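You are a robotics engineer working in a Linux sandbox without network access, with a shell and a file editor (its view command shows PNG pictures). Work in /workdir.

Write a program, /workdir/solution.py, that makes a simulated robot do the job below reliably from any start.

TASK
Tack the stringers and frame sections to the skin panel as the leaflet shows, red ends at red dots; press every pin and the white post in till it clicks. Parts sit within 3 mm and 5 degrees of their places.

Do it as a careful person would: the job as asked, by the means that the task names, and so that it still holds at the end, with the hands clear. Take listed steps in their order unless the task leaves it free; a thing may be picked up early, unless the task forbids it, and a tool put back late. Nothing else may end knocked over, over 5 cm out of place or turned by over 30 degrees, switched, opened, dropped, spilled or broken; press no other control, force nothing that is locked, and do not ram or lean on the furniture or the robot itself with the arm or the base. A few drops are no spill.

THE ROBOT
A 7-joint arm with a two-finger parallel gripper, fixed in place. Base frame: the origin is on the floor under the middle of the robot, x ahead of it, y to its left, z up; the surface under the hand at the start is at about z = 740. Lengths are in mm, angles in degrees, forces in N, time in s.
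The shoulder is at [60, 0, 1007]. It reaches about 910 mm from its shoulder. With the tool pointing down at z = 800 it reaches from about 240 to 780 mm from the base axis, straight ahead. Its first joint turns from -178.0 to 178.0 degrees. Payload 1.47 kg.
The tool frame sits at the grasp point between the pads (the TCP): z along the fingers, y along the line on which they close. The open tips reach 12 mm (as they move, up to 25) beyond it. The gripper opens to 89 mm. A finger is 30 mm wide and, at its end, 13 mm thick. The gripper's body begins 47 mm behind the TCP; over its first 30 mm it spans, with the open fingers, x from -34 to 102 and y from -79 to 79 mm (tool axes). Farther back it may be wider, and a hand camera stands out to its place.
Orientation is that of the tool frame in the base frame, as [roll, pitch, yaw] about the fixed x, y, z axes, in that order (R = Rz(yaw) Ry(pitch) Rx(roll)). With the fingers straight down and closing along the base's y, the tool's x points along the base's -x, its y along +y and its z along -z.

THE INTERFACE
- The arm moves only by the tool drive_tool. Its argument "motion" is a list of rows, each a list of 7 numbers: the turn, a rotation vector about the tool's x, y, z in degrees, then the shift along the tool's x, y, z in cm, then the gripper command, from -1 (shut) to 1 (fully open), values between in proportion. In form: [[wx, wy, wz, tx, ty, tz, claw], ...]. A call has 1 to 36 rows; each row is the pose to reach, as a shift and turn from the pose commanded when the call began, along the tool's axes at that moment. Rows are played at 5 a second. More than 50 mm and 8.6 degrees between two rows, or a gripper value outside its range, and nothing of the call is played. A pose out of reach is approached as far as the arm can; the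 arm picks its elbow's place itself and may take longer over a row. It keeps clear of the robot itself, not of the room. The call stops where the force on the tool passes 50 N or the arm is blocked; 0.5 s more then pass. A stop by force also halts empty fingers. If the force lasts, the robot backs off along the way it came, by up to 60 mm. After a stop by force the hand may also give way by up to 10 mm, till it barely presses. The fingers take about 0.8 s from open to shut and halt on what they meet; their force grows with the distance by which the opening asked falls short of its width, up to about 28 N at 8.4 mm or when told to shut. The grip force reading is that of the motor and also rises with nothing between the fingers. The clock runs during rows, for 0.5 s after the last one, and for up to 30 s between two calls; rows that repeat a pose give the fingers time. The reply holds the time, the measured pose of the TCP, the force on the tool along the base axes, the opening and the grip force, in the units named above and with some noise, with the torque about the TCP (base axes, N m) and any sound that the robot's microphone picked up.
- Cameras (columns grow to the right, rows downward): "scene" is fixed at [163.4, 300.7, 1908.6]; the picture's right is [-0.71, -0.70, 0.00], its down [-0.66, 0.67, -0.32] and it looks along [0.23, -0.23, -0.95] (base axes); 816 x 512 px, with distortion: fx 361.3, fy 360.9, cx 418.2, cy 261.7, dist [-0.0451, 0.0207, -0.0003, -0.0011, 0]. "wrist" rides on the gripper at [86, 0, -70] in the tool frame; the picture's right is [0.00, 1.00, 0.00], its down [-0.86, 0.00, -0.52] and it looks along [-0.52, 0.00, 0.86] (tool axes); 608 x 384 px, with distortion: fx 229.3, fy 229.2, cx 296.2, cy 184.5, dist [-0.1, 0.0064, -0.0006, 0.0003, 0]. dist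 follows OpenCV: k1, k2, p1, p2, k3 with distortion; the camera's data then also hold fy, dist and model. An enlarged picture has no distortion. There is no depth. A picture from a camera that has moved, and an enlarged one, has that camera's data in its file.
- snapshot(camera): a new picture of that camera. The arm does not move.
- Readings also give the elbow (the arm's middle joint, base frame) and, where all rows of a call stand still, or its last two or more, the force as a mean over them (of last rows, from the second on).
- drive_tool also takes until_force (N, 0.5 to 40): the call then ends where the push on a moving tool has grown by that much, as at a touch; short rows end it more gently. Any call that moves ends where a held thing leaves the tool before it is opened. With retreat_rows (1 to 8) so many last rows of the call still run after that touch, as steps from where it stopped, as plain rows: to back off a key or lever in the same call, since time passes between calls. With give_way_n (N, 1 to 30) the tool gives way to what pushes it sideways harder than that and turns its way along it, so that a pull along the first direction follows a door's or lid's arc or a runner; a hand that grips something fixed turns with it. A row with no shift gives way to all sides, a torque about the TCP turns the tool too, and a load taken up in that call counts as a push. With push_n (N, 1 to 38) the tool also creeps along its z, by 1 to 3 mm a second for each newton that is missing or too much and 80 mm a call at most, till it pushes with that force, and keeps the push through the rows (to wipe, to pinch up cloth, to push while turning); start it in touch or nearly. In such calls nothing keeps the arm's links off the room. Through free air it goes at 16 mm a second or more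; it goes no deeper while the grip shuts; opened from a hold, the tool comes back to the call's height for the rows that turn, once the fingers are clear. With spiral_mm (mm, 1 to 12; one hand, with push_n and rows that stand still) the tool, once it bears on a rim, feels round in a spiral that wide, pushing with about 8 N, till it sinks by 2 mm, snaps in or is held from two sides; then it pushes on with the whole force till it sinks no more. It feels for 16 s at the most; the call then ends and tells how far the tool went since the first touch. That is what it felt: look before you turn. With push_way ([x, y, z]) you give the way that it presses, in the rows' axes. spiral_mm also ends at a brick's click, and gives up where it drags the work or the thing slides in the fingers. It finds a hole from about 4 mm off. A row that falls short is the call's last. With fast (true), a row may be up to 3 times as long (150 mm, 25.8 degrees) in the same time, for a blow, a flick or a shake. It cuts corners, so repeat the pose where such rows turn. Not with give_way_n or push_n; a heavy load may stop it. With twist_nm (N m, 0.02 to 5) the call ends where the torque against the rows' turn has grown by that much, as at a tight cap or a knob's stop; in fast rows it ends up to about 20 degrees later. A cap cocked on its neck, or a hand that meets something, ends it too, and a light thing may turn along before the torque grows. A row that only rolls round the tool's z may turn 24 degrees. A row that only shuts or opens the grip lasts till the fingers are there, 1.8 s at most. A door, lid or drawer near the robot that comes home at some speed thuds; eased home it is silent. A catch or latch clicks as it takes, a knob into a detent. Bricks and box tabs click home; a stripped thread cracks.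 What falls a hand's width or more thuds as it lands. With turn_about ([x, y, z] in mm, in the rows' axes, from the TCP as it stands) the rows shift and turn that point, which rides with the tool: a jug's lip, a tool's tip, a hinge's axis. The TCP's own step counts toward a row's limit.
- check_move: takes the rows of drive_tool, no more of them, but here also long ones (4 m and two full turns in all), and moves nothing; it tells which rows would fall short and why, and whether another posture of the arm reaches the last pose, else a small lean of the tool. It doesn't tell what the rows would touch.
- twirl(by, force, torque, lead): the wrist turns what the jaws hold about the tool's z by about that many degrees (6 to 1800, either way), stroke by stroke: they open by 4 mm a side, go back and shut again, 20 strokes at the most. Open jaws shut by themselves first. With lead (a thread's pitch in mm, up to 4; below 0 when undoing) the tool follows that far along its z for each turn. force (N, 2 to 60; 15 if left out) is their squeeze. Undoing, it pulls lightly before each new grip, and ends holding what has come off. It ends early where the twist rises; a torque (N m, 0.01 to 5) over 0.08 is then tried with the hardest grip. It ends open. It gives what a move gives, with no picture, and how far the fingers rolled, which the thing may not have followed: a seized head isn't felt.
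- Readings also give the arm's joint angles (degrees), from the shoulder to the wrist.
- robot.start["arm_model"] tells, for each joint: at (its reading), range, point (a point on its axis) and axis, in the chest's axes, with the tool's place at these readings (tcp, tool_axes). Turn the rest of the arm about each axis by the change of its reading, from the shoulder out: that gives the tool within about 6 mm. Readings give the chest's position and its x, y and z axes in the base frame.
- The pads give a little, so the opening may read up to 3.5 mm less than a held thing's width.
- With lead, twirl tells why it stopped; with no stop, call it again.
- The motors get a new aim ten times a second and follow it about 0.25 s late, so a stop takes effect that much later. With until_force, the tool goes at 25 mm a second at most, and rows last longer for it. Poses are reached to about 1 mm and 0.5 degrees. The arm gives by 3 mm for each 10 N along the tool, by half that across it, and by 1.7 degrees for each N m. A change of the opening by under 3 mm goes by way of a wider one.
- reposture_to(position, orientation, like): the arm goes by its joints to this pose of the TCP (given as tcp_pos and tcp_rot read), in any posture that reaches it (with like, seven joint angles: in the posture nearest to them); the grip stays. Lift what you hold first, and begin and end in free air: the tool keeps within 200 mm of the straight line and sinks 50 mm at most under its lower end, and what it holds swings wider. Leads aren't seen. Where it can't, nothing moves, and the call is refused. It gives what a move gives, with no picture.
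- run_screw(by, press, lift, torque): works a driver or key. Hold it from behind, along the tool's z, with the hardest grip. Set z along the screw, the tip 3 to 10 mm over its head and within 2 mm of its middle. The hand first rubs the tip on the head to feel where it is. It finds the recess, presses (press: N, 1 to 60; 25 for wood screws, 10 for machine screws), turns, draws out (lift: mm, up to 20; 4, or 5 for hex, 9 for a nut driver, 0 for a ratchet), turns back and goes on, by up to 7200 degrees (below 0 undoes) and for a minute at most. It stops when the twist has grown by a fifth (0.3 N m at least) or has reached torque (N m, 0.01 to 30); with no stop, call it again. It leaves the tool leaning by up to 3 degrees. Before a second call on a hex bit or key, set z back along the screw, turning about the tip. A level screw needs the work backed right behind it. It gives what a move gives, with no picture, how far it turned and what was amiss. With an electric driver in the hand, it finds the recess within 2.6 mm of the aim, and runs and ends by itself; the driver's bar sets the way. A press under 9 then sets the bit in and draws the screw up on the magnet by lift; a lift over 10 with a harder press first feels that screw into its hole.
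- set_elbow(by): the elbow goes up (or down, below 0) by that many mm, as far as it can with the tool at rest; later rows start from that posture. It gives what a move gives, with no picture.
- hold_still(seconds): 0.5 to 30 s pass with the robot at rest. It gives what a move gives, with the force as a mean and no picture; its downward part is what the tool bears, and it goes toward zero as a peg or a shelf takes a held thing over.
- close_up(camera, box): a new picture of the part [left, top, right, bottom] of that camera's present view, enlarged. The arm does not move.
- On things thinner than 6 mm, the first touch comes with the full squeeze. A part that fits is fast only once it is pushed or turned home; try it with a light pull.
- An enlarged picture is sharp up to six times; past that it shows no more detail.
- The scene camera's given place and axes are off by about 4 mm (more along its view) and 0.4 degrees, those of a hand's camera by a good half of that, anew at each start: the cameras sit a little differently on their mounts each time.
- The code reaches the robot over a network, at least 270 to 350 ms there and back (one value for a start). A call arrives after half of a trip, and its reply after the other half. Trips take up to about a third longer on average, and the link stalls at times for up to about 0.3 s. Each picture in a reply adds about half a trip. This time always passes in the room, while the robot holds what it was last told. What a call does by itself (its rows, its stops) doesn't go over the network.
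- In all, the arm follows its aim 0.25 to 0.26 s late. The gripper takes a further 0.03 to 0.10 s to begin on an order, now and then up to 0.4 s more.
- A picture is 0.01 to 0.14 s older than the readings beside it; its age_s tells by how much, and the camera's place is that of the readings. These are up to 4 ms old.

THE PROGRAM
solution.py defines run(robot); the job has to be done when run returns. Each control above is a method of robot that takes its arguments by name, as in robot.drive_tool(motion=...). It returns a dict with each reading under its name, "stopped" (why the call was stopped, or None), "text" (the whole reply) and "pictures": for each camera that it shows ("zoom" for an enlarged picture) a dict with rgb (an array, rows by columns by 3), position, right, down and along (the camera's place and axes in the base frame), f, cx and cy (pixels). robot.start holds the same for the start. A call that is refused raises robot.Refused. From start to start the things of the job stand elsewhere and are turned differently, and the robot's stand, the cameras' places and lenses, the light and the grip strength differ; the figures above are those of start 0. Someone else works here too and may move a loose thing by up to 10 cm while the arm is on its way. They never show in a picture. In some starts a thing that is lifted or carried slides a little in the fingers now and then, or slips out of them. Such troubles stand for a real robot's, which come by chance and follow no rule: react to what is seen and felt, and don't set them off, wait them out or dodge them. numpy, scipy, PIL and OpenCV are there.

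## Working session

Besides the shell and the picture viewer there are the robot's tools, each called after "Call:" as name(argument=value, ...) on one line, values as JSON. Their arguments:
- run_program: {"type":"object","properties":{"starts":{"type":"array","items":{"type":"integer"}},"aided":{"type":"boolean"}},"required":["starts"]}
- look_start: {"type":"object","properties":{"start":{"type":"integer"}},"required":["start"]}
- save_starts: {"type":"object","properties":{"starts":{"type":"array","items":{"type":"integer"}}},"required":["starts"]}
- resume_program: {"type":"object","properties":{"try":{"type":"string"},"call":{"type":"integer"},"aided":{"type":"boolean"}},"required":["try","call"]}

Start 0 reads:
time: 0.0
tcp_pos: [304.9, -340.1, 1061.1]
tcp_rot: [-180.0, 0.0, -180.0]
contact_force: [1.1, -0.3, 0.0]
ft_torque: [0.01, -0.02, 0.03]
finger_gap: 88.8
finger_force: 0.1
joint angles: [-54.4, -11.7, 0.2, 113.9, 0.0, 77.8, 125.8]
elbow: [53.9, 8.6, 1305.2]
chest position: [0.1, 0.1, 1007.1]
chest axes: [[1.0, -0.0002, 0.0], [0.0002, 1.0, 0.0], [0.0, 0.0, 1.0]]
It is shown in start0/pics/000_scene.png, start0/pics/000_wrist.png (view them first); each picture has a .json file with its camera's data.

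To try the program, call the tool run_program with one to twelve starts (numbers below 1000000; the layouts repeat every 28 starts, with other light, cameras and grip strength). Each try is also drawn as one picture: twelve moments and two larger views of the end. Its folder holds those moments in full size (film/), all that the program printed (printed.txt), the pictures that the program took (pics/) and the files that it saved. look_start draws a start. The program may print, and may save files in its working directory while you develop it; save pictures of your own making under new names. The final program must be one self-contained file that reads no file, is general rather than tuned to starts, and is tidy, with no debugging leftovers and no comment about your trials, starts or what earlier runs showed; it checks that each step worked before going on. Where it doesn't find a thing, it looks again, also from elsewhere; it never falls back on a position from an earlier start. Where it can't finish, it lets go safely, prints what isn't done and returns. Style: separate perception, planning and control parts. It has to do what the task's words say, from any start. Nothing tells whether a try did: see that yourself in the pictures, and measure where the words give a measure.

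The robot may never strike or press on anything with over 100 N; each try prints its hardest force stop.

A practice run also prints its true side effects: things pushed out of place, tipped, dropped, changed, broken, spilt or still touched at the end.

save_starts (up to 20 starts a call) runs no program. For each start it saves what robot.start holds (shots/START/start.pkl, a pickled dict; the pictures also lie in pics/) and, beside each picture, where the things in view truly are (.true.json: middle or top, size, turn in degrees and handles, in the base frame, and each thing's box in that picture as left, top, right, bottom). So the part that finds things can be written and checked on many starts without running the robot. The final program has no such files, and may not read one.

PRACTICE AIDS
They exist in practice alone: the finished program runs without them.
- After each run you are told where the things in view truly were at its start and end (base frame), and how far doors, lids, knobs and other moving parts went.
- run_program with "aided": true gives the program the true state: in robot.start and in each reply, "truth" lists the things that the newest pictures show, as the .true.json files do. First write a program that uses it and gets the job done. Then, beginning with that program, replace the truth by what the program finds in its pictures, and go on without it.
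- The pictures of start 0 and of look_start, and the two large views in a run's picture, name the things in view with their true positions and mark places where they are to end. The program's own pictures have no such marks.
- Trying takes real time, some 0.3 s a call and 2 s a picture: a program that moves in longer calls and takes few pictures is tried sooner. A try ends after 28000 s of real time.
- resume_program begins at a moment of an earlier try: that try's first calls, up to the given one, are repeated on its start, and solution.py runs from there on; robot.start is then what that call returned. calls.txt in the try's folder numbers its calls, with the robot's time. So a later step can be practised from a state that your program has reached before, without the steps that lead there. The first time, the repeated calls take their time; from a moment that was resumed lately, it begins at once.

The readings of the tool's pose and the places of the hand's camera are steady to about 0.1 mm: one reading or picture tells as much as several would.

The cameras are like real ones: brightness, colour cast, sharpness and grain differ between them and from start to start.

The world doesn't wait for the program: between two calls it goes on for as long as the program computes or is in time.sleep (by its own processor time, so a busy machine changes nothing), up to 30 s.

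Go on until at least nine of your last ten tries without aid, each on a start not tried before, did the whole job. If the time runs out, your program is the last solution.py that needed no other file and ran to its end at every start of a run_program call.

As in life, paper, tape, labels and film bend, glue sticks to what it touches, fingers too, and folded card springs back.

```bash
cd /workdir; ls -laR . | head -50; cat start0/pics/*.json; nproc; python3 -V
```

```text
.:
total 16
drwxr-xr-x  4 agent agent 4096 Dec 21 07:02 .
drwxr-xr-x 22 root  root  4096 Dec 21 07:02 ..
drwxr-xr-x  2 agent agent 4096 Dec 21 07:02 pics
drwxr-xr-x  3 agent agent 4096 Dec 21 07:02 start0

./pics:
total 8
drwxr-xr-x 2 agent agent 4096 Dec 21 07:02 .
drwxr-xr-x 4 agent agent 4096 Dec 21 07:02 ..

./start0:
total 12
drwxr-xr-x 3 agent agent 4096 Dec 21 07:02 .
drwxr-xr-x 4 agent agent 4096 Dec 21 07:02 ..
drwxr-xr-x 2 agent agent 4096 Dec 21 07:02 pics

./start0/pics:
total 868
drwxr-xr-x 2 agent agent   4096 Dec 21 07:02 .
drwxr-xr-x 3 agent agent   4096 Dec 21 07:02 ..
-rw-r--r-- 1 agent agent    276 Jan  1  1970 000_scene.json
-rw-r--r-- 1 agent agent 561175 Jan  1  1970 000_scene.png
-rw-r--r-- 1 agent agent    270 Jan  1  1970 000_wrist.json
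-rw-r--r-- 1 agent agent 303438 Jan  1  1970 000_wrist.png
{"position": [163.4, 300.7, 1908.6], "right": [-0.7129, -0.7012, 0.0], "down": [-0.6638, 0.6749, -0.3223], "along": [0.226, -0.2298, -0.9466], "f": 361.3, "cx": 418.2, "cy": 261.7, "fy": 360.9, "dist": [-0.0451, 0.0207, -0.0003, -0.0011, 0], "model": "radial", "age_s": 0.055}{"position": [219.1, -340.3, 1131.7], "right": [-0.0001, 1.0, 0.0012], "down": [0.8561, -0.0006, 0.5168], "along": [0.5168, 0.001, -0.8561], "f": 229.3, "cx": 296.2, "cy": 184.5, "fy": 229.2, "dist": [-0.1, 0.0064, -0.0006, 0.0003, 0], "model": "radial", "age_s": 0.028}2
Python 3.13.15
```

View /workdir/start0/pics/000_scene.png

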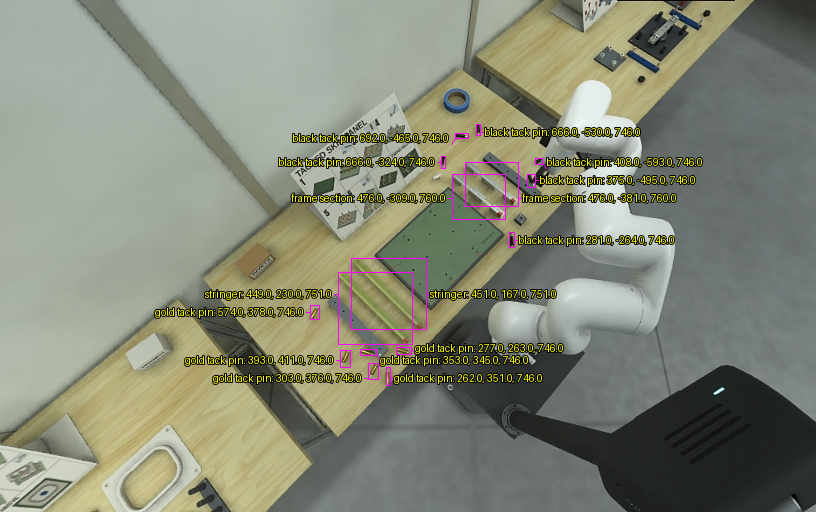

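View /workdir/start0/pics/000_wrist.png

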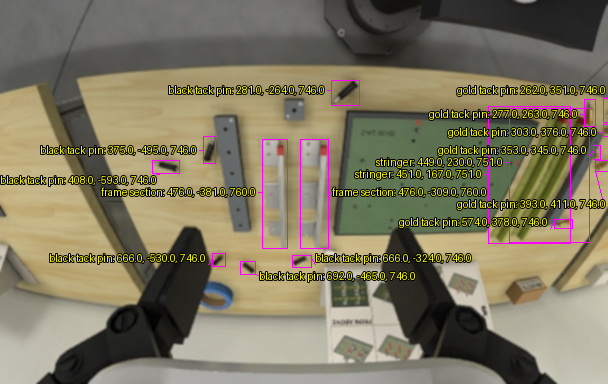

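Call:
save_starts(starts=[0,1,2,3,4,5,6,7,8,9,10,11,12,13])

```text
shots/0: start.pkl, pics/000_scene.true.json, pics/000_wrist.true.json
shots/1: start.pkl, pics/000_scene.true.json, pics/000_wrist.true.json
shots/2: start.pkl, pics/000_scene.true.json, pics/000_wrist.true.json
shots/3: start.pkl, pics/000_scene.true.json, pics/000_wrist.true.json
shots/4: start.pkl, pics/000_scene.true.json, pics/000_wrist.true.json
shots/5: start.pkl, pics/000_scene.true.json, pics/000_wrist.true.json
shots/6: start.pkl, pics/000_scene.true.json, pics/000_wrist.true.json
shots/7: start.pkl, pics/000_scene.true.json, pics/000_wrist.true.json
shots/8: start.pkl, pics/000_scene.true.json, pics/000_wrist.true.json
shots/9: start.pkl, pics/000_scene.true.json, pics/000_wrist.true.json
shots/10: start.pkl, pics/000_scene.true.json, pics/000_wrist.true.json
shots/11: start.pkl, pics/000_scene.true.json, pics/000_wrist.true.json
shots/12: start.pkl, pics/000_scene.true.json, pics/000_wrist.true.json
shots/13: start.pkl, pics/000_scene.true.json, pics/000_wrist.true.json
```

```bash
cd /workdir; cat > solution.py <<'E'
import pickle
def run(robot):
    print({k:(v if k not in ('pictures',) else list(v)) for k,v in robot.start.items()})
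    r=robot.close_up(camera='scene', box=[285,85,445,245])
    print(r['text'])
    print({k:(v if k!='rgb' else v.shape) for k,v in r['pictures']['zoom'].items()})
    r=robot.close_up(camera='scene', box=[360,170,520,330])
    r=robot.close_up(camera='scene', box=[290,240,450,400])
    r=robot.close_up(camera='scene', box=[410,90,570,250])
    r=robot.close_up(camera='wrist', box=[310,250,500,384])
    r=robot.close_up(camera='wrist', box=[180,80,370,280])
    print([m for m in dir(robot) if not m.startswith('_')])
E
```

```text
(no output)
```

Call:
run_program(starts=[0], aided=true)

```text
start 0: the program ran to its end; ended at 3 s after 6 calls; force stops 0; side effects: none; picture: runs/002_start0/film.png
truly, at the start (base frame, mm): stringer middle [451.0, 167.0, 751.0], turned 0.0 degrees; frame section middle [476.0, -309.0, 760.0], turned -90.0 degrees; stringer middle [449.0, 230.0, 751.0], turned 1.0 degrees; frame section middle [476.0, -381.0, 760.0], turned -90.0 degrees; gold tack pin middle [277.0, 263.0, 746.0], turned 118.0 degrees; gold tack pin middle [353.0, 345.0, 746.0], turned 118.0 degrees; gold tack pin middle [303.0, 376.0, 746.0], turned 17.0 degrees; gold tack pin middle [393.0, 411.0, 746.0], turned 22.0 degrees; gold tack pin middle [574.0, 378.0, 746.0], turned -160.0 degrees; gold tack pin middle [262.0, 351.0, 746.0], turned -132.0 degrees; black tack pin middle [375.0, -495.0, 746.0], turned 63.0 degrees; black tack pin middle [281.0, -264.0, 746.0], turned -137.0 degrees; black tack pin middle [692.0, -465.0, 746.0], turned 128.0 degrees; black tack pin middle [666.0, -324.0, 746.0], turned 35.0 degrees; black tack pin middle [666.0, -530.0, 746.0], turned 47.0 degrees; black tack pin middle [408.0, -593.0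, 746.0], turned 164.0 degrees
truly, at the end (base frame, mm): stringer middle [451.0, 167.0, 751.0], turned 0.0 degrees; frame section middle [476.0, -309.0, 760.0], turned -90.0 degrees; stringer middle [449.0, 230.0, 751.0], turned 1.0 degrees; frame section middle [476.0, -381.0, 760.0], turned -90.0 degrees; gold tack pin middle [277.0, 263.0, 746.0], turned 118.0 degrees; gold tack pin middle [353.0, 345.0, 746.0], turned 118.0 degrees; gold tack pin middle [303.0, 376.0, 746.0], turned 17.0 degrees; gold tack pin middle [393.0, 411.0, 746.0], turned 22.0 degrees; gold tack pin middle [574.0, 378.0, 746.0], turned -160.0 degrees; gold tack pin middle [262.0, 351.0, 746.0], turned -132.0 degrees; black tack pin middle [375.0, -495.0, 746.0], turned 63.0 degrees; black tack pin middle [281.0, -264.0, 746.0], turned -137.0 degrees; black tack pin middle [692.0, -465.0, 746.0], turned 128.0 degrees; black tack pin middle [666.0, -324.0, 746.0], turned 35.0 degrees; black tack pin middle [666.0, -530.0, 746.0], turned 47.0 degrees; black tack pin middle [408.0, -593.0, 746.0], turned 164.0 degrees
': 'gold tack pin', 'centre': [303.0, 376.0, 746.0], 'size': [14.0, 14.0, 50.0], 'yaw': 17.0, 'tilt': 87, 'foot_top_z': [738.0, 755.0]}, {'name': 'gold tack pin', 'centre': [393.0, 411.0, 746.0], 'size': [14.0, 14.0, 50.0], 'yaw': 22.0, 'tilt': 87, 'foot_top_z': [738.0, 755.0]}, {'name': 'gold tack pin', 'centre': [574.0, 378.0, 746.0], 'size': [14.0, 14.0, 50.0], 'yaw': -160.0, 'tilt': 87, 'foot_top_z': [738.0, 755.0]}, {'name': 'gold tack pin', 'centre': [262.0, 351.0, 746.0], 'size': [14.0, 14.0, 50.0], 'yaw': -132.0, 'tilt': 87, 'foot_top_z': [738.0, 755.0]}, {'name': 'black tack pin', 'centre': [375.0, -495.0, 746.0], 'size': [14.0, 14.0, 50.0], 'yaw': 63.0, 'tilt': 88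, 'foot_top_z': [736.0, 756.0]}, {'name': 'black tack pin', 'centre': [281.0, -264.0, 746.0], 'size': [14.0, 14.0, 50.0], 'yaw': -137.0, 'tilt': 87, 'foot_top_z': [738.0, 755.0]}, {'name': 'black tack pin', 'centre': [692.0, -465.0, 746.0], 'size': [14.0, 14.0, 50.0], 'yaw': 128.0, 'tilt': 87, 'foot_top_z': [738.0, 755.0]}, {'name': 'black tack pin', 'centre': [666.0, -324.0, 746.0], 'size': [14.0, 14.0, 50.0], 'yaw': 35.0, 'tilt': 87, 'foot_top_z': [738.0, 755.0]}, {'name': 'black tack pin', 'centre': [666.0, -530.0, 746.0], 'size': [14.0, 14.0, 50.0], 'yaw': 47.0, 'tilt': 87, 'foot_top_z': [738.0, 755.0]}, {'name': 'black tack pin', 'centre': [408.0, -593.0, 746.0], 'size': [14.0, 14.0, 50.0], 'yaw': 164.0, 'tilt': 87, 'foot_top_z': [738.0, 755.0]}], 'pictures': ['scene', 'wrist'], 'arm_model': {'at': [-54.44, -11.71, 0.19, 113.95, 0.04, 77.76, 125.75], 'range': [[-175.0, 175.0], [-116.0, 118.0], [-175.0, 175.0], [-3.0, 181.0], [-175.0, 175.0], [-95.0, 178.0], [-175.0, 175.0]], 'point': [[60.0, 0.0, 0.0], [60.0, 0.0, 0.0], [25.4, 48.4, 286.9], [55.4, 6.7, 297.6], [260.6, -278.3, 300.7], [260.6, -278.3, 300.7], [305.0, -340.0, 203.7]], 'axis': [[0.0, 0.0, 1.0], [0.8135, 0.5816, 0.0], [-0.1181, 0.1652, 0.9792], [0.8115, 0.5843, -0.0007], [0.5709, -0.7932, -0.2119], [0.8116, 0.5842, 0.0], [0.0, 0.0, -1.0]], 'slides': [False, False, False, False, False, False, False], 'tcp': [305.0, -340.0, 53.9], 'tool_axes': [[-1.0, 0.0001, 0.0], [0.0001, 1.0, 0.0], [0.0, 0.0, -1.0]]}}
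3.14 times; it has an f, cx and cy of its own
{'position': array([ 163.4,  300.7, 1908.6]), 'right': array([-0.7129, -0.7012,  0.    ]), 'down': array([-0.6638,  0.6749, -0.3223]), 'along': array([ 0.226 , -0.2298, -0.9466]), 'f': 1134.1, 'cx': 576.8, 'cy': 562.3, 'age_s': 0.044, 'rgb': (510, 816, 3)}
['Refused', 'start']
```

```bash
cd /workdir; ls -R runs shots/0; cat runs/002_start0/printed.txt | head -c 7000; echo; cat shots/0/pics/000_scene.true.json; cat runs/002_start0/calls.txt
```

```text
runs:
002_start0

runs/002_start0:
calls.txt
film
film.png
pics
printed.txt
solution.py

runs/002_start0/film:
00_0s.png
01_0s.png
02_0s.png
03_0s.png
04_0s.png
05_0s.png
06_3s.png
07_3s.png
08_3s.png
09_3s.png
10_3s.png
11_3s.png

runs/002_start0/pics:
000_scene.json
000_scene.png
000_wrist.json
000_wrist.png
001_zoom.json
001_zoom.png
002_zoom.json
002_zoom.png
003_zoom.json
003_zoom.png
004_zoom.json
004_zoom.png
005_zoom.json
005_zoom.png
006_zoom.json
006_zoom.png

shots/0:
pics
start.pkl

shots/0/pics:
000_scene.json
000_scene.png
000_scene.true.json
000_wrist.json
000_wrist.png
000_wrist.true.json
{'stopped': None, 'text': 'time: 0.0\ntcp_pos: [304.9, -340.1, 1061.1]\ntcp_rot: [-180.0, 0.0, -180.0]\ncontact_force: [1.1, -0.3, 0.0]\nft_torque: [0.01, -0.02, 0.03]\nfinger_gap: 88.8\nfinger_force: 0.1\njoint angles: [-54.4, -11.7, 0.2, 113.9, 0.0, 77.8, 125.8]\nelbow: [53.9, 8.6, 1305.2]\nchest position: [0.1, 0.1, 1007.1]\nchest axes: [[1.0, -0.0002, 0.0], [0.0002, 1.0, 0.0], [0.0, 0.0, 1.0]]', 'time': 0.0, 'tcp_pos': [304.9, -340.1, 1061.1], 'tcp_rot': [-180.0, 0.0, -180.0], 'contact_force': [1.1, -0.3, 0.0], 'ft_torque': [0.01, -0.02, 0.03], 'finger_gap': 88.8, 'finger_force': 0.1, 'joint angles': [-54.4, -11.7, 0.2, 113.9, 0.0, 77.8, 125.8], 'elbow': [53.9, 8.6, 1305.2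], 'chest position': [0.1, 0.1, 1007.1], 'chest axes': [[1.0, -0.0002, 0.0], [0.0002, 1.0, 0.0], [0.0, 0.0, 1.0]], 'truth': [{'name': 'stringer', 'centre': [451.0, 167.0, 751.0], 'size': [320.0, 27.0, 22.0], 'yaw': 0.0, 'tilt': 0, 'foot_top_z': [740.0, 762.0]}, {'name': 'frame section', 'centre': [476.0, -309.0, 760.0], 'size': [40.0, 230.0, 40.0], 'yaw': -90.0, 'tilt': 0, 'foot_top_z': [740.0, 780.0]}, {'name': 'stringer', 'centre': [449.0, 230.0, 751.0], 'size': [320.0, 27.0, 22.0], 'yaw': 1.0, 'tilt': 0, 'foot_top_z': [740.0, 762.0]}, {'name': 'frame section', 'centre': [476.0, -381.0, 760.0], 'size': [40.0, 230.0, 40.0], 'yaw': -90.0, 'tilt': 0, 'foot_top_z': [740.0, 780.0]}, {'name': 'gold tack pin', 'centre': [277.0, 263.0, 746.0], 'size': [14.0, 14.0, 50.0], 'yaw': 118.0, 'tilt': 87, 'foot_top_z': [738.0, 755.0]}, {'name': 'gold tack pin', 'centre': [353.0, 345.0, 746.0], 'size': [14.0, 14.0, 50.0], 'yaw': 118.0, 'tilt': 87, 'foot_top_z': [738.0, 755.0]}, {'name': 'gold tack pin', 'centre': [303.0, 376.0, 746.0], 'size': [14.0, 14.0, 50.0], 'yaw': 17.0, 'tilt': 87, 'foot_top_z': [738.0, 755.0]}, {'name': 'gold tack pin', 'centre': [393.0, 411.0, 746.0], 'size': [14.0, 14.0, 50.0], 'yaw': 22.0, 'tilt': 87, 'foot_top_z': [738.0, 755.0]}, {'name': 'gold tack pin', 'centre': [574.0, 378.0, 746.0], 'size': [14.0, 14.0, 50.0], 'yaw': -160.0, 'tilt': 87, 'foot_top_z': [738.0, 755.0]}, {'name': 'gold tack pin', 'centre': [262.0, 351.0, 746.0], 'size': [14.0, 14.0, 50.0], 'yaw': -132.0, 'tilt': 87, 'foot_top_z': [738.0, 755.0]}, {'name': 'black tack pin', 'centre': [375.0, -495.0, 746.0], 'size': [14.0, 14.0, 50.0], 'yaw': 63.0, 'tilt': 88, 'foot_top_z': [736.0, 756.0]}, {'name': 'black tack pin', 'centre': [281.0, -264.0, 746.0], 'size': [14.0, 14.0, 50.0], 'yaw': -137.0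, 'tilt': 87, 'foot_top_z': [738.0, 755.0]}, {'name': 'black tack pin', 'centre': [692.0, -465.0, 746.0], 'size': [14.0, 14.0, 50.0], 'yaw': 128.0, 'tilt': 87, 'foot_top_z': [738.0, 755.0]}, {'name': 'black tack pin', 'centre': [666.0, -324.0, 746.0], 'size': [14.0, 14.0, 50.0], 'yaw': 35.0, 'tilt': 87, 'foot_top_z': [738.0, 755.0]}, {'name': 'black tack pin', 'centre': [666.0, -530.0, 746.0], 'size': [14.0, 14.0, 50.0], 'yaw': 47.0, 'tilt': 87, 'foot_top_z': [738.0, 755.0]}, {'name': 'black tack pin', 'centre': [408.0, -593.0, 746.0], 'size': [14.0, 14.0, 50.0], 'yaw': 164.0, 'tilt': 87, 'foot_top_z': [738.0, 755.0]}], 'pictures': ['scene', 'wrist'], 'arm_model': {'at': [-54.44, -11.71, 0.19, 113.95, 0.04, 77.76, 125.75], 'range': [[-175.0, 175.0], [-116.0, 118.0], [-175.0, 175.0], [-3.0, 181.0], [-175.0, 175.0], [-95.0, 178.0], [-175.0, 175.0]], 'point': [[60.0, 0.0, 0.0], [60.0, 0.0, 0.0], [25.4, 48.4, 286.9], [55.4, 6.7, 297.6], [260.6, -278.3, 300.7], [260.6, -278.3, 300.7], [305.0, -340.0, 203.7]], 'axis': [[0.0, 0.0, 1.0], [0.8135, 0.5816, 0.0], [-0.1181, 0.1652, 0.9792], [0.8115, 0.5843, -0.0007], [0.5709, -0.7932, -0.2119], [0.8116, 0.5842, 0.0], [0.0, 0.0, -1.0]], 'slides': [False, False, False, False, False, False, False], 'tcp': [305.0, -340.0, 53.9], 'tool_axes': [[-1.0, 0.0001, 0.0], [0.0001, 1.0, 0.0], [0.0, 0.0, -1.0]]}}
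3.14 times; it has an f, cx and cy of its own
{'position': array([ 163.4,  300.7, 1908.6]), 'right': array([-0.7129, -0.7012,  0.    ]), 'down': array([-0.6638,  0.6749, -0.3223]), 'along': array([ 0.226 , -0.2298, -0.9466]), 'f': 1134.1, 'cx': 576.8, 'cy': 562.3, 'age_s': 0.044, 'rgb': (510, 816, 3)}
['Refused', 'start']

{"time_s": 0.0, "things": [{"name": "stringer", "centre": [451.0, 167.0, 751.0], "size": [320.0, 27.0, 22.0], "yaw": 0.0, "tilt": 0, "foot_top_z": [740.0, 762.0], "box": [351, 258, 426, 329]}, {"name": "frame section", "centre": [476.0, -309.0, 760.0], "size": [40.0, 230.0, 40.0], "yaw": -90.0, "tilt": 0, "foot_top_z": [740.0, 780.0], "box": [452, 174, 505, 219]}, {"name": "stringer", "centre": [449.0, 230.0, 751.0], "size": [320.0, 27.0, 22.0], "yaw": 1.0, "tilt": 0, "foot_top_z": [740.0, 762.0], "box": [338, 272, 412, 344]}, {"name": "frame section", "centre": [476.0, -381.0, 760.0], "size": [40.0, 230.0, 40.0], "yaw": -90.0, "tilt": 0, "foot_top_z": [740.0, 780.0], "box": [465, 162, 518, 206]}, {"name": "gold tack pin", "centre": [277.0, 263.0, 746.0], "size": [14.0, 14.0, 50.0], "yaw": 118.0, "tilt": 87, "foot_top_z": [738.0, 755.0], "box": [396, 347, 411, 354]}, {"name": "gold tack pin", "centre": [353.0, 345.0, 746.0], "size": [14.0, 14.0, 50.0], "yaw": 118.0, "tilt": 87, "foot_top_z": [738.0, 755.0], "box": [360, 349, 376, 355]}, {"name": "gold tack pin", "centre": [303.0, 376.0, 746.0], "size": [14.0, 14.0, 50.0], "yaw": 17.0, "tilt": 87, "foot_top_z": [738.0, 755.0], "box": [368, 363, 378, 379]}, {"name": "gold tack pin", "centre": [393.0, 411.0, 746.0], "size": [14.0, 14.0, 50.0], "yaw": 22.0, "tilt": 87, "foot_top_z": [738.0, 755.0], "box": [340, 350, 350, 367]}, {"name": "gold tack pin", "centre": [574.0, 378.0, 746.0], "size": [14.0, 14.0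, 50.0], "yaw": -160.0, "tilt": 87, "foot_top_z": [738.0, 755.0], "box": [310, 305, 319, 319]}, {"name": "gold tack pin", "centre": [262.0, 351.0, 746.0], "size": [14.0, 14.0, 50.0], "yaw": -132.0, "tilt": 87, "foot_top_z": [738.0, 755.0], "box": [386, 367, 390, 385]}, {"name": "black tack pin", "centre": [375.0, -495.0, 746.0], "size": [14.0, 14.0, 50.0], "yaw": 63.0, "tilt": 88, "foot_top_z": [736.0, 756.0], "box": [527, 174, 535, 187]}, {"name": "black tack pin", "centre": [281.0, -264.0, 746.0], "size": [14.0, 14.0, 50.0], "yaw": -137.0, "tilt": 87, "foot_top_z": [738.0, 755.0], "box": [509, 232, 514, 247]}, {"name": "black tack pin", "centre": [692.0, -465.0, 746.0], "size": [14.0, 14.0, 50.0], "yaw": 128.0, "tilt": 87, "foot_top_z": [738.0, 755.0], "box": [455, 133, 468, 138]}, {"name": "black tack pin", "centre": [666.0, -324.0, 746.0], "size": [14.0, 14.0, 50.0], "yaw": 35.0, "tilt": 87, "foot_top_z": [738.0, 755.0], "box": [441, 156, 445, 168]}, {"name": "black tack pin", "centre": [666.0, -530.0, 746.0], "size": [14.0, 14.0, 50.0], "yaw": 47.0, "tilt": 87, "foot_top_z": [738.0, 755.0], "box": [476, 124, 480, 135]}, {"name": "black tack pin", "centre": [408.0, -593.0, 746.0], "size": [14.0, 14.0, 50.0], "yaw": 164.0, "tilt": 87, "foot_top_z": [738.0, 755.0], "box": [535, 158, 542, 164]}]}1 0.2 s close_up
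2 0.7 s close_up
3 1.2 s close_up
4 1.7 s close_up
5 2.2 s close_up
6 2.8 s close_up
```

View /workdir/runs/002_start0/pics/001_zoom.png

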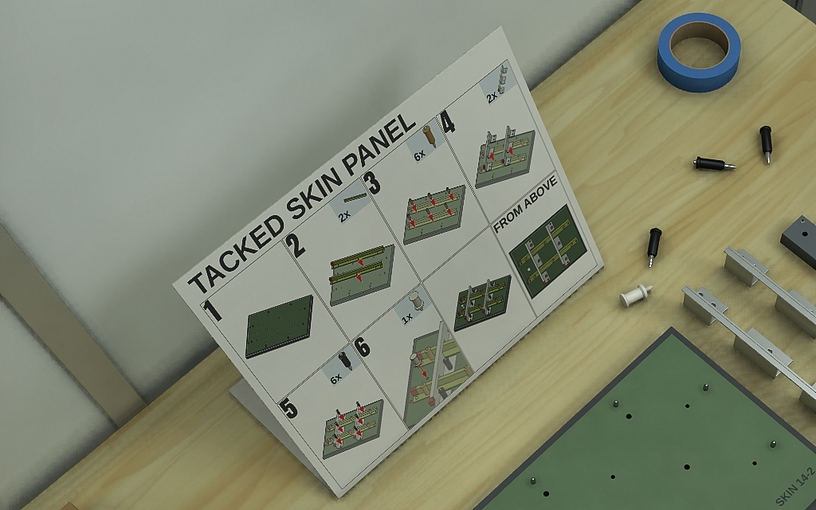

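View /workdir/runs/002_start0/pics/002_zoom.png

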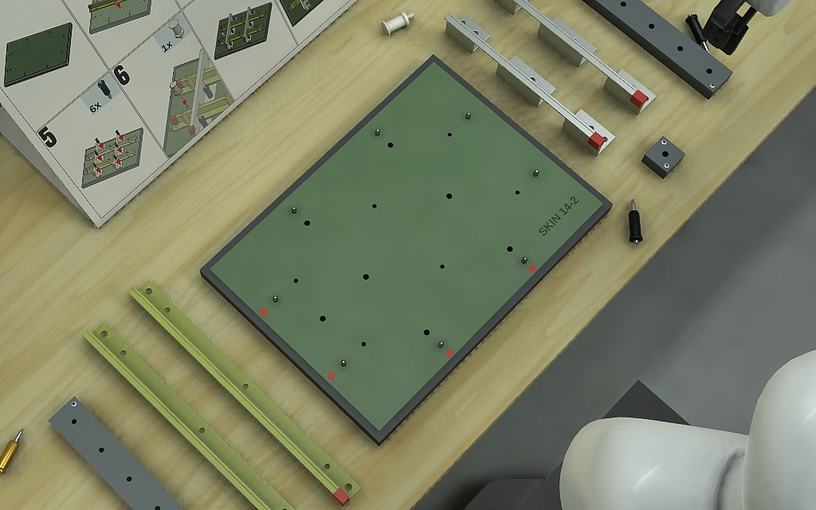

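View /workdir/runs/002_start0/film.png

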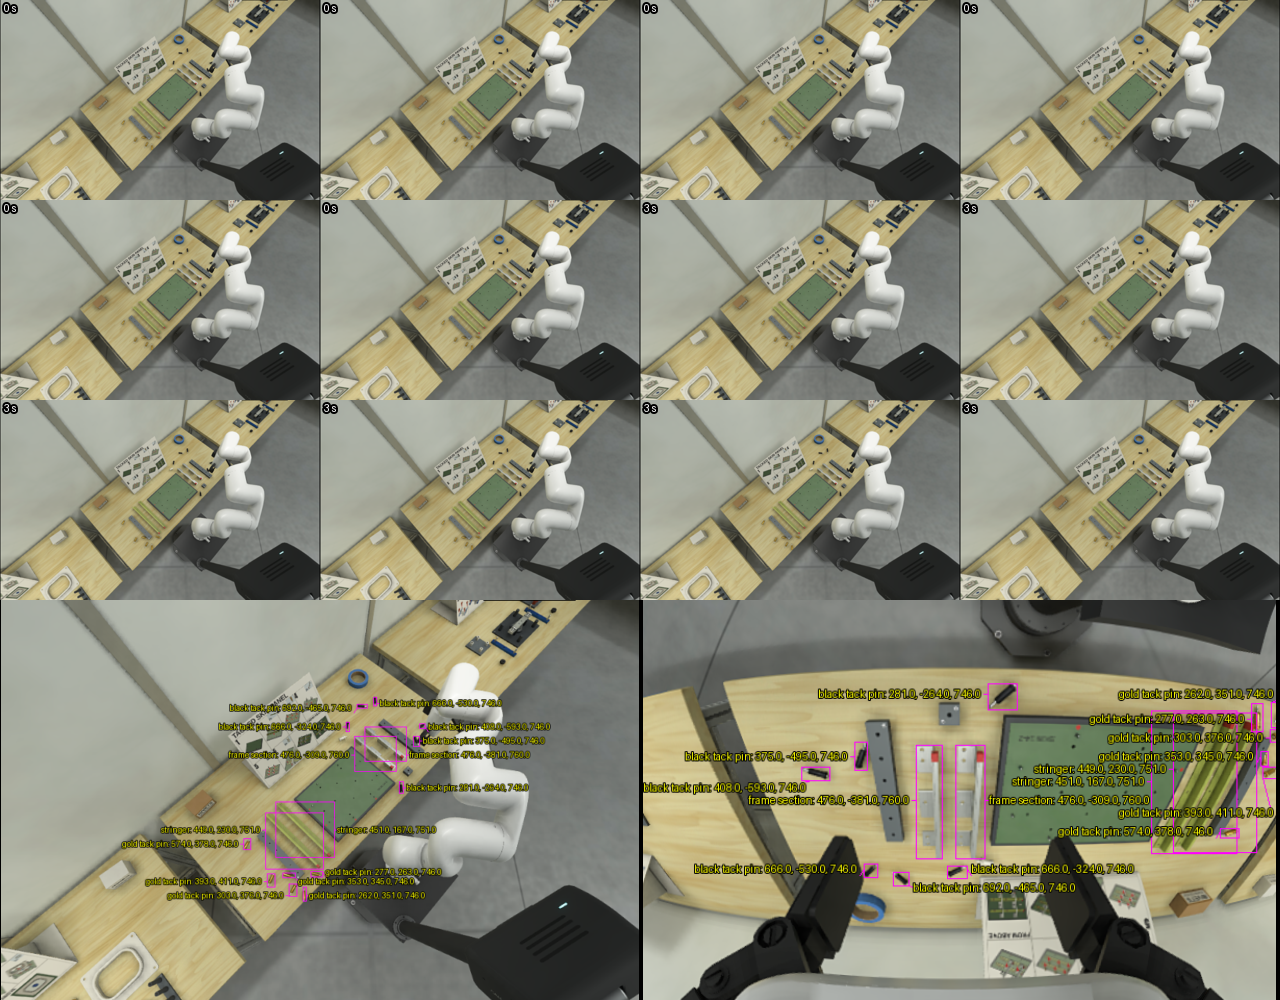

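View /workdir/runs/002_start0/pics/006_zoom.png

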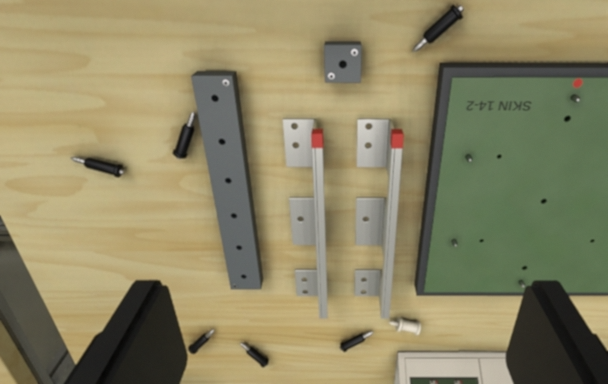

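```bash
cd /workdir; python3 - <<'E'
import cv2,numpy as np,json,pickle
ims=[]
for i in range(14):
    s=pickle.load(open(f'shots/{i}/start.pkl','rb'))
    print(i,s['tcp_pos'],s['tcp_rot'],s['joint angles'],s['chest position'],s['pictures']['scene']['position'],s['pictures']['scene']['along'],s['pictures']['scene']['f'],s['pictures']['scene']['rgb'].shape, s['pictures']['wrist']['position'],s['pictures']['wrist']['f'],s['pictures']['wrist']['rgb'].shape)
    ims.append(s['pictures']['wrist']['rgb'][:,:,::-1])
print(s['pictures']['wrist'].keys())
ims+= [np.zeros_like(ims[0])]
cv2.imwrite('pics/w.png',np.vstack([np.hstack(ims[r*3:r*3+3]) for r in range(5)]))
ims=[pickle.load(open(f'shots/{i}/start.pkl','rb'))['pictures']['scene']['rgb'][:,:,::-1] for i in range(14)]
cv2.imwrite('pics/s.png',np.vstack([np.hstack(ims[r*2:r*2+2]) for r in range(4)]))
cv2.imwrite('pics/s2.png',np.vstack([np.hstack(ims[r*2:r*2+2]) for r in range(4,7)]))
for i in range(14):
    t=json.load(open(f'shots/{i}/pics/000_scene.true.json'))['things']
    print(i,[(x['name'][:5],[int(c) for c in x['centre']],x['yaw'],x['tilt']) for x in t])
E
```

```text
0 [304.9, -340.1, 1061.1] [-180.0, 0.0, -180.0] [-54.4, -11.7, 0.2, 113.9, 0.0, 77.8, 125.8] [0.1, 0.1, 1007.1] [ 163.4  300.7 1908.6] [ 0.226  -0.2298 -0.9466] 361.3 (512, 816, 3) [ 219.1 -340.3 1131.7] 229.3 (384, 608, 3)
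1 [459.0, 240.7, 1023.8] [-180.0, 0.0, -180.0] [30.9, -2.4, 0.2, 110.2, 0.0, 72.1, -148.9] [0.0, -0.0, 1007.1] [  61.6   88.5 2232.7] [ 0.2725 -0.0318 -0.9616] 664.4 (512, 816, 3) [ 373.4  241.4 1094.4] 229.3 (384, 608, 3)
2 [436.0, -308.6, 1033.0] [-180.0, 0.0, 180.0] [-36.2, 1.4, -3.1, 104.4, 0.1, 74.2, 140.6] [-0.1, -0.0, 1006.8] [ 366.5  232.7 1858.1] [ 0.1715 -0.2164 -0.9611] 489.3 (512, 816, 3) [ 349.9 -308.7 1104. ] 229.3 (384, 608, 3)
3 [458.8, 61.1, 1072.9] [-180.0, 0.0, 179.9] [90.1, -39.5, -58.3, 112.6, -32.8, 90.6, -141.6] [0.1, 0.2, 1007.1] [-367.2 1346.  1848. ] [ 0.453  -0.6745 -0.583 ] 664.4 (512, 816, 3) [ 373.8   61.8 1144.1] 229.3 (384, 608, 3)
4 [275.5, -302.5, 1078.7] [-180.0, 0.0, 180.0] [-54.8, -20.8, 0.2, 119.3, 0.1, 81.5, 125.4] [0.0, -0.0, 1007.0] [ 178.3 -382.8 1883.9] [ 0.1564  0.2665 -0.9511] 415.8 (512, 816, 3) [ 189.  -302.2 1149.5] 229.3 (384, 608, 3)
5 [446.3, -123.4, 1040.5] [-180.0, 0.0, 180.0] [-101.4, -43.2, 61.1, 117.0, 36.9, 87.9, 129.9] [-0.0, 0.1, 1007.0] [  70.9 -107.3 2204.1] [ 0.2542  0.1729 -0.9516] 664.4 (512, 816, 3) [ 360.7 -124.3 1111.7] 229.3 (384, 608, 3)
6 [432.2, 313.5, 1002.5] [-180.0, 0.0, 180.0] [35.7, 2.0, 4.4, 108.6, -0.2, 69.3, -139.8] [-0.1, -0.0, 1007.1] [ 272.     8.8 1955.6] [ 0.0885  0.1772 -0.9802] 507.9 (512, 816, 3) [ 346.9  312.9 1073.6] 229.3 (384, 608, 3)
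7 [386.3, -292.7, 999.3] [180.0, 0.0, -180.0] [-41.7, -7.1, -0.2, 119.4, 0.0, 67.7, 138.2] [-0.1, 0.1, 1006.9] [ 149.8  280.8 1925.5] [ 0.2761 -0.1202 -0.9536] 622.1 (512, 816, 3) [ 300.  -292.6 1070.2] 229.3 (384, 608, 3)
8 [368.7, 20.9, 1095.5] [-180.0, 0.0, 180.0] [70.2, -49.8, -39.4, 123.1, -29.3, 98.1, -142.3] [0.1, -0.1, 1007.0] [ 248.4 -103.5 1916.4] [ 0.0899  0.0321 -0.9954] 435.1 (512, 816, 3) [ 282.7   20.3 1166.3] 229.3 (384, 608, 3)
9 [419.8, 44.9, 1008.8] [-180.0, 0.0, 180.0] [81.7, -48.2, -55.1, 129.0, -37.8, 84.9, -138.0] [-0.0, 0.0, 1007.0] [ 174.4 -136.  1910.9] [ 0.1919  0.0161 -0.9813] 506.1 (512, 816, 3) [ 334.4   44.4 1080. ] 229.3 (384, 608, 3)
10 [462.1, 24.0, 1031.8] [180.0, 0.0, -179.9] [52.2, -20.6, -42.0, 121.1, -14.1, 74.9, -164.2] [0.2, 0.0, 1007.0] [ -11.9  316.2 1877.8] [ 0.3322  0.0619 -0.9412] 505.4 (512, 816, 3) [ 375.7   24.1 1102.8] 229.3 (384, 608, 3)
11 [398.4, -235.2, 1050.1] [180.0, 0.0, -180.0] [-40.2, -13.1, 4.8, 117.0, 1.1, 76.1, 144.2] [-0.1, 0.2, 1007.0] [ 177.   234.5 1843.6] [ 0.2684 -0.1209 -0.9557] 596.5 (512, 816, 3) [ 313.2 -234.6 1121.1] 229.3 (384, 608, 3)
12 [427.1, 153.6, 1050.3] [-180.0, 0.1, 180.0] [73.2, -22.6, -42.2, 119.1, -15.3, 78.4, -143.5] [-0.0, -0.0, 1006.9] [ 234.7  214.1 1896.1] [ 0.2457 -0.1059 -0.9635] 646.6 (512, 816, 3) [ 341.3  154.1 1121.2] 229.3 (384, 608, 3)
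13 [417.5, -46.2, 1082.7] [-180.0, 0.0, -180.0] [71.8, -48.7, -50.3, 117.5, -35.6, 96.9, -151.6] [0.0, 0.1, 1006.9] [  87.4 -204.9 2205.2] [ 0.2459  0.185  -0.9515] 643.7 (512, 816, 3) [ 332.2  -46.8 1153.7] 229.3 (384, 608, 3)
dict_keys(['position', 'right', 'down', 'along', 'f', 'cx', 'cy', 'fy', 'dist', 'model', 'age_s', 'rgb'])
0 [('strin', [451, 167, 751], 0.0, 0), ('frame', [476, -309, 760], -90.0, 0), ('strin', [449, 230, 751], 1.0, 0), ('frame', [476, -381, 760], -90.0, 0), ('gold ', [277, 263, 746], 118.0, 87), ('gold ', [353, 345, 746], 118.0, 87), ('gold ', [303, 376, 746], 17.0, 87), ('gold ', [393, 411, 746], 22.0, 87), ('gold ', [574, 378, 746], -160.0, 87), ('gold ', [262, 351, 746], -132.0, 87), ('black', [375, -495, 746], 63.0, 88), ('black', [281, -264, 746], -137.0, 87), ('black', [692, -465, 746], 128.0, 87), ('black', [666, -324, 746], 35.0, 87), ('black', [666, -530, 746], 47.0, 87), ('black', [408, -593, 746], 164.0, 87)]
1 [('strin', [486, 273, 751], 0.0, 0), ('frame', [511, -203, 760], -90.0, 0), ('strin', [486, 338, 751], 0.0, 0), ('frame', [511, -275, 760], -90.0, 0), ('gold ', [603, 447, 746], -161.0, 87), ('gold ', [302, 229, 746], -29.0, 87), ('gold ', [451, 513, 746], -52.0, 87), ('gold ', [567, 515, 746], -81.0, 87), ('gold ', [386, 445, 746], 94.0, 88), ('gold ', [746, 377, 746], -67.0, 87), ('black', [567, -424, 746], 84.0, 87), ('black', [725, -393, 746], 39.0, 87), ('black', [365, -260, 746], 88.0, 88), ('black', [435, -445, 746], 62.0, 87), ('black', [729, -313, 746], 88.0, 87), ('black', [648, -160, 746], -154.0, 87)]
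2 [('strin', [592, 167, 751], 0.0, 0), ('frame', [617, -309, 760], -90.0, 0), ('strin', [592, 232, 751], 0.0, 0), ('frame', [617, -381, 760], -90.0, 0), ('gold ', [810, 330, 746], 8.0, 87), ('gold ', [410, 294, 746], 83.0, 87), ('gold ', [434, 385, 746], -163.0, 87), ('gold ', [403, 100, 746], 167.0, 87), ('gold ', [533, 393, 746], -92.0, 87), ('gold ', [736, 108, 746], 82.0, 87), ('black', [724, -543, 746], 123.0, 87), ('black', [420, -398, 746], -1.0, 87), ('black', [504, -356, 746], 83.0, 88), ('black', [401, -313, 746], 170.0, 87), ('black', [498, -289, 746], -87.0, 88), ('black', [528, -503, 746], 20.0, 87)]
3 [('strin', [451, 308, 751], 0.0, 0), ('frame', [476, -167, 760], -90.0, 0), ('strin', [451, 373, 751], 0.0, 0), ('frame', [476, -239, 760], -90.0, 0), ('gold ', [670, 337, 746], -104.0, 87), ('gold ', [329, 549, 746], -29.0, 87), ('gold ', [663, 432, 746], 17.0, 87), ('gold ', [270, 432, 746], -169.0, 87), ('gold ', [503, 556, 746], 87.0, 87), ('gold ', [619, 456, 746], -41.0, 87), ('black', [295, -137, 746], 163.0, 87), ('black', [383, -412, 746], 149.0, 87), ('black', [262, -218, 746], -68.0, 87), ('black', [305, -281, 746], 148.0, 87), ('black', [317, -389, 746], 85.0, 87), ('black', [677, -320, 746], -39.0, 87)]
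4 [('strin', [451, 167, 751], 0.0, 0), ('frame', [476, -309, 760], -90.0, 0), ('strin', [451, 232, 751], 0.0, 0), ('frame', [476, -381, 760], -90.0, 0), ('gold ', [310, 410, 746], 110.0, 87), ('gold ', [535, 378, 746], -157.0, 87), ('gold ', [289, 283, 746], 178.0, 87), ('gold ', [281, 103, 746], 58.0, 87), ('gold ', [655, 112, 746], -126.0, 87), ('gold ', [371, 400, 746], 150.0, 87), ('black', [286, -269, 746], 22.0, 87), ('black', [671, -376, 746], -5.0, 87), ('black', [298, -441, 746], -136.0, 87), ('black', [564, -504, 746], 6.0, 87), ('black', [291, -566, 746], 33.0, 87), ('black', [592, -545, 746], -127.0, 87)]
5 [('strin', [486, 343, 751], 0.0, 0), ('frame', [511, -132, 760], -90.0, 0), ('strin', [486, 408, 751], 0.0, 0), ('frame', [511, -204, 760], -90.0, 0), ('gold ', [338, 531, 746], -130.0, 87), ('gold ', [300, 199, 746], -28.0, 87), ('gold ', [307, 424, 746], -33.0, 87), ('gold ', [389, 608, 746], -79.0, 87), ('gold ', [569, 535, 746], 134.0, 87), ('gold ', [446, 600, 746], 121.0, 87), ('black', [464, -357, 746], -52.0, 87), ('black', [288, -46, 746], -173.0, 87), ('black', [572, -327, 746], 48.0, 87), ('black', [706, -303, 746], 145.0, 87), ('black', [651, -168, 746], 94.0, 87), ('black', [695, -231, 746], -99.0, 87)]
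6 [('strin', [251, 487, 751], 45.0, 0), ('frame', [605, 168, 760], -45.0, 0), ('strin', [205, 533, 751], 45.0, 0), ('frame', [656, 117, 760], -45.0, 0), ('gold ', [46, 537, 746], 172.0, 87), ('gold ', [195, 772, 746], 180.0, 87), ('gold ', [278, 749, 746], -143.0, 87), ('gold ', [156, 597, 768], -45.0, 0), ('gold ', [15, 620, 746], 58.0, 87), ('black', [427, 86, 746], -140.0, 87), ('black', [913, 161, 746], -108.0, 87), ('black', [657, -106, 746], -156.0, 87), ('black', [324, 146, 746], -101.0, 87), ('black', [728, -68, 746], 80.0, 87), ('black', [710, 299, 746], -88.0, 87), ('white', [444, 22, 749], 69.0, 90)]
7 [('strin', [486, 273, 751], 0.0, 0), ('frame', [511, -203, 760], -90.0, 0), ('strin', [474, 342, 751], 0.0, 0), ('frame', [511, -275, 760], -90.0, 0), ('gold ', [328, 155, 756], -63.0, 53), ('gold ', [366, 515, 746], -88.0, 87), ('gold ', [721, 354, 746], -79.0, 87), ('gold ', [308, 482, 746], -127.0, 87), ('gold ', [663, 414, 746], 47.0, 87), ('gold ', [546, 557, 746], -103.0, 87), ('black', [485, -444, 746], 19.0, 88), ('black', [651, -130, 746], 163.0, 88), ('black', [316, -211, 746], 156.0, 87), ('black', [461, -480, 746], 147.0, 88), ('black', [673, -155, 746], -159.0, 88), ('black', [295, -336, 746], -47.0, 87)]
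8 [('strin', [486, 131, 751], 0.0, 0), ('frame', [511, -344, 760], -90.0, 0), ('strin', [486, 196, 751], 0.0, 0), ('frame', [511, -416, 760], -90.0, 0), ('gold ', [315, 289, 746], 140.0, 87), ('gold ', [290, 247, 746], 28.0, 87), ('gold ', [401, 329, 746], -49.0, 87), ('gold ', [632, 274, 746], -64.0, 87), ('gold ', [367, 358, 746], -90.0, 88), ('gold ', [332, 341, 746], 52.0, 87), ('black', [682, -504, 746], -19.0, 87), ('black', [733, -411, 746], 149.0, 87), ('black', [306, -511, 746], 130.0, 87), ('black', [379, -607, 746], 162.0, 87), ('black', [345, -460, 746], -110.0, 87), ('black', [487, -591, 746], 94.0, 87)]
9 [('strin', [463, 93, 751], 0.0, 0), ('frame', [476, -380, 760], -90.0, 0), ('strin', [451, 161, 751], 0.0, 0), ('frame', [476, -452, 760], -90.0, 0), ('gold ', [351, 334, 746], 85.0, 87), ('gold ', [429, 369, 746], -64.0, 87), ('gold ', [705, 327, 746], -143.0, 87), ('gold ', [674, 284, 746], -120.0, 88), ('gold ', [287, 43, 746], -7.0, 87), ('gold ', [694, 253, 746], -15.0, 88), ('black', [656, -430, 746], 149.0, 87), ('black', [280, -542, 746], 147.0, 87), ('black', [283, -463, 746], 82.0, 87), ('black', [627, -330, 746], -71.0, 87), ('black', [578, -560, 746], -100.0, 87), ('black', [397, -595, 746], -49.0, 87)]
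10 [('strin', [251, 487, 751], 45.0, 0), ('frame', [605, 168, 760], -45.0, 0), ('strin', [205, 533, 751], 45.0, 0), ('frame', [656, 117, 760], -45.0, 0), ('gold ', [-53, 559, 746], -97.0, 87), ('gold ', [316, 704, 746], 110.0, 87), ('gold ', [46, 615, 746], -43.0, 87), ('gold ', [54, 450, 746], -37.0, 87), ('gold ', [306, 764, 746], -129.0, 87), ('gold ', [174, 773, 746], 59.0, 87), ('black', [670, -106, 746], -105.0, 87), ('black', [474, 36, 746], 115.0, 87), ('black', [742, 248, 746], -99.0, 87), ('black', [469, -11, 746], 17.0, 87), ('black', [810, 299, 746], -145.0, 87), ('black', [654, 298, 746], -147.0, 87)]
11 [('strin', [486, 273, 751], 0.0, 0), ('frame', [511, -203, 760], -90.0, 0), ('strin', [486, 338, 751], 0.0, 0), ('frame', [511, -275, 760], -90.0, 0), ('gold ', [285, 278, 746], 137.0, 87), ('gold ', [314, 437, 746], -68.0, 87), ('gold ', [302, 207, 746], 1.0, 87), ('gold ', [428, 491, 746], 132.0, 87), ('gold ', [328, 388, 746], 64.0, 87), ('gold ', [726, 384, 746], 92.0, 87), ('black', [368, -452, 746], -7.0, 87), ('black', [700, -211, 746], 152.0, 87), ('black', [325, -299, 746], 58.0, 87), ('black', [333, -402, 746], 88.0, 87), ('black', [733, -253, 746], -90.0, 87), ('black', [541, -440, 746], 110.0, 87)]
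12 [('strin', [551, 310, 751], 0.0, 0), ('frame', [547, -167, 760], -90.0, 0), ('strin', [522, 373, 751], 0.0, 0), ('frame', [547, -239, 760], -90.0, 0), ('gold ', [721, 527, 746], 179.0, 87), ('gold ', [390, 550, 746], -108.0, 87), ('gold ', [369, 473, 746], -51.0, 87), ('gold ', [331, 171, 746], 138.0, 87), ('gold ', [790, 432, 746], -58.0, 87), ('gold ', [676, 471, 746], -15.0, 87), ('black', [456, -288, 746], -85.0, 88), ('black', [753, -207, 746], -92.0, 87), ('black', [323, 14, 746], -135.0, 90), ('black', [376, -129, 746], -8.0, 87), ('black', [655, -385, 746], 166.0, 87), ('black', [386, -399, 746], 84.0, 87)]
13 [('strin', [451, 308, 751], 0.0, 0), ('frame', [476, -167, 760], -90.0, 0), ('strin', [451, 373, 751], 0.0, 0), ('frame', [476, -239, 760], -90.0, 0), ('gold ', [359, 512, 746], 114.0, 87), ('gold ', [251, 425, 746], 63.0, 87), ('gold ', [283, 490, 746], 12.0, 87), ('gold ', [734, 398, 746], -61.0, 87), ('gold ', [662, 416, 746], -100.0, 87), ('gold ', [542, 545, 746], -85.0, 87), ('black', [320, -420, 746], 149.0, 87), ('black', [641, -411, 746], 25.0, 87), ('black', [698, -290, 746], 145.0, 87), ('black', [394, -386, 746], 135.0, 87), ('black', [459, -394, 746], 50.0, 87), ('black', [641, -346, 746], -113.0, 87)]
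```

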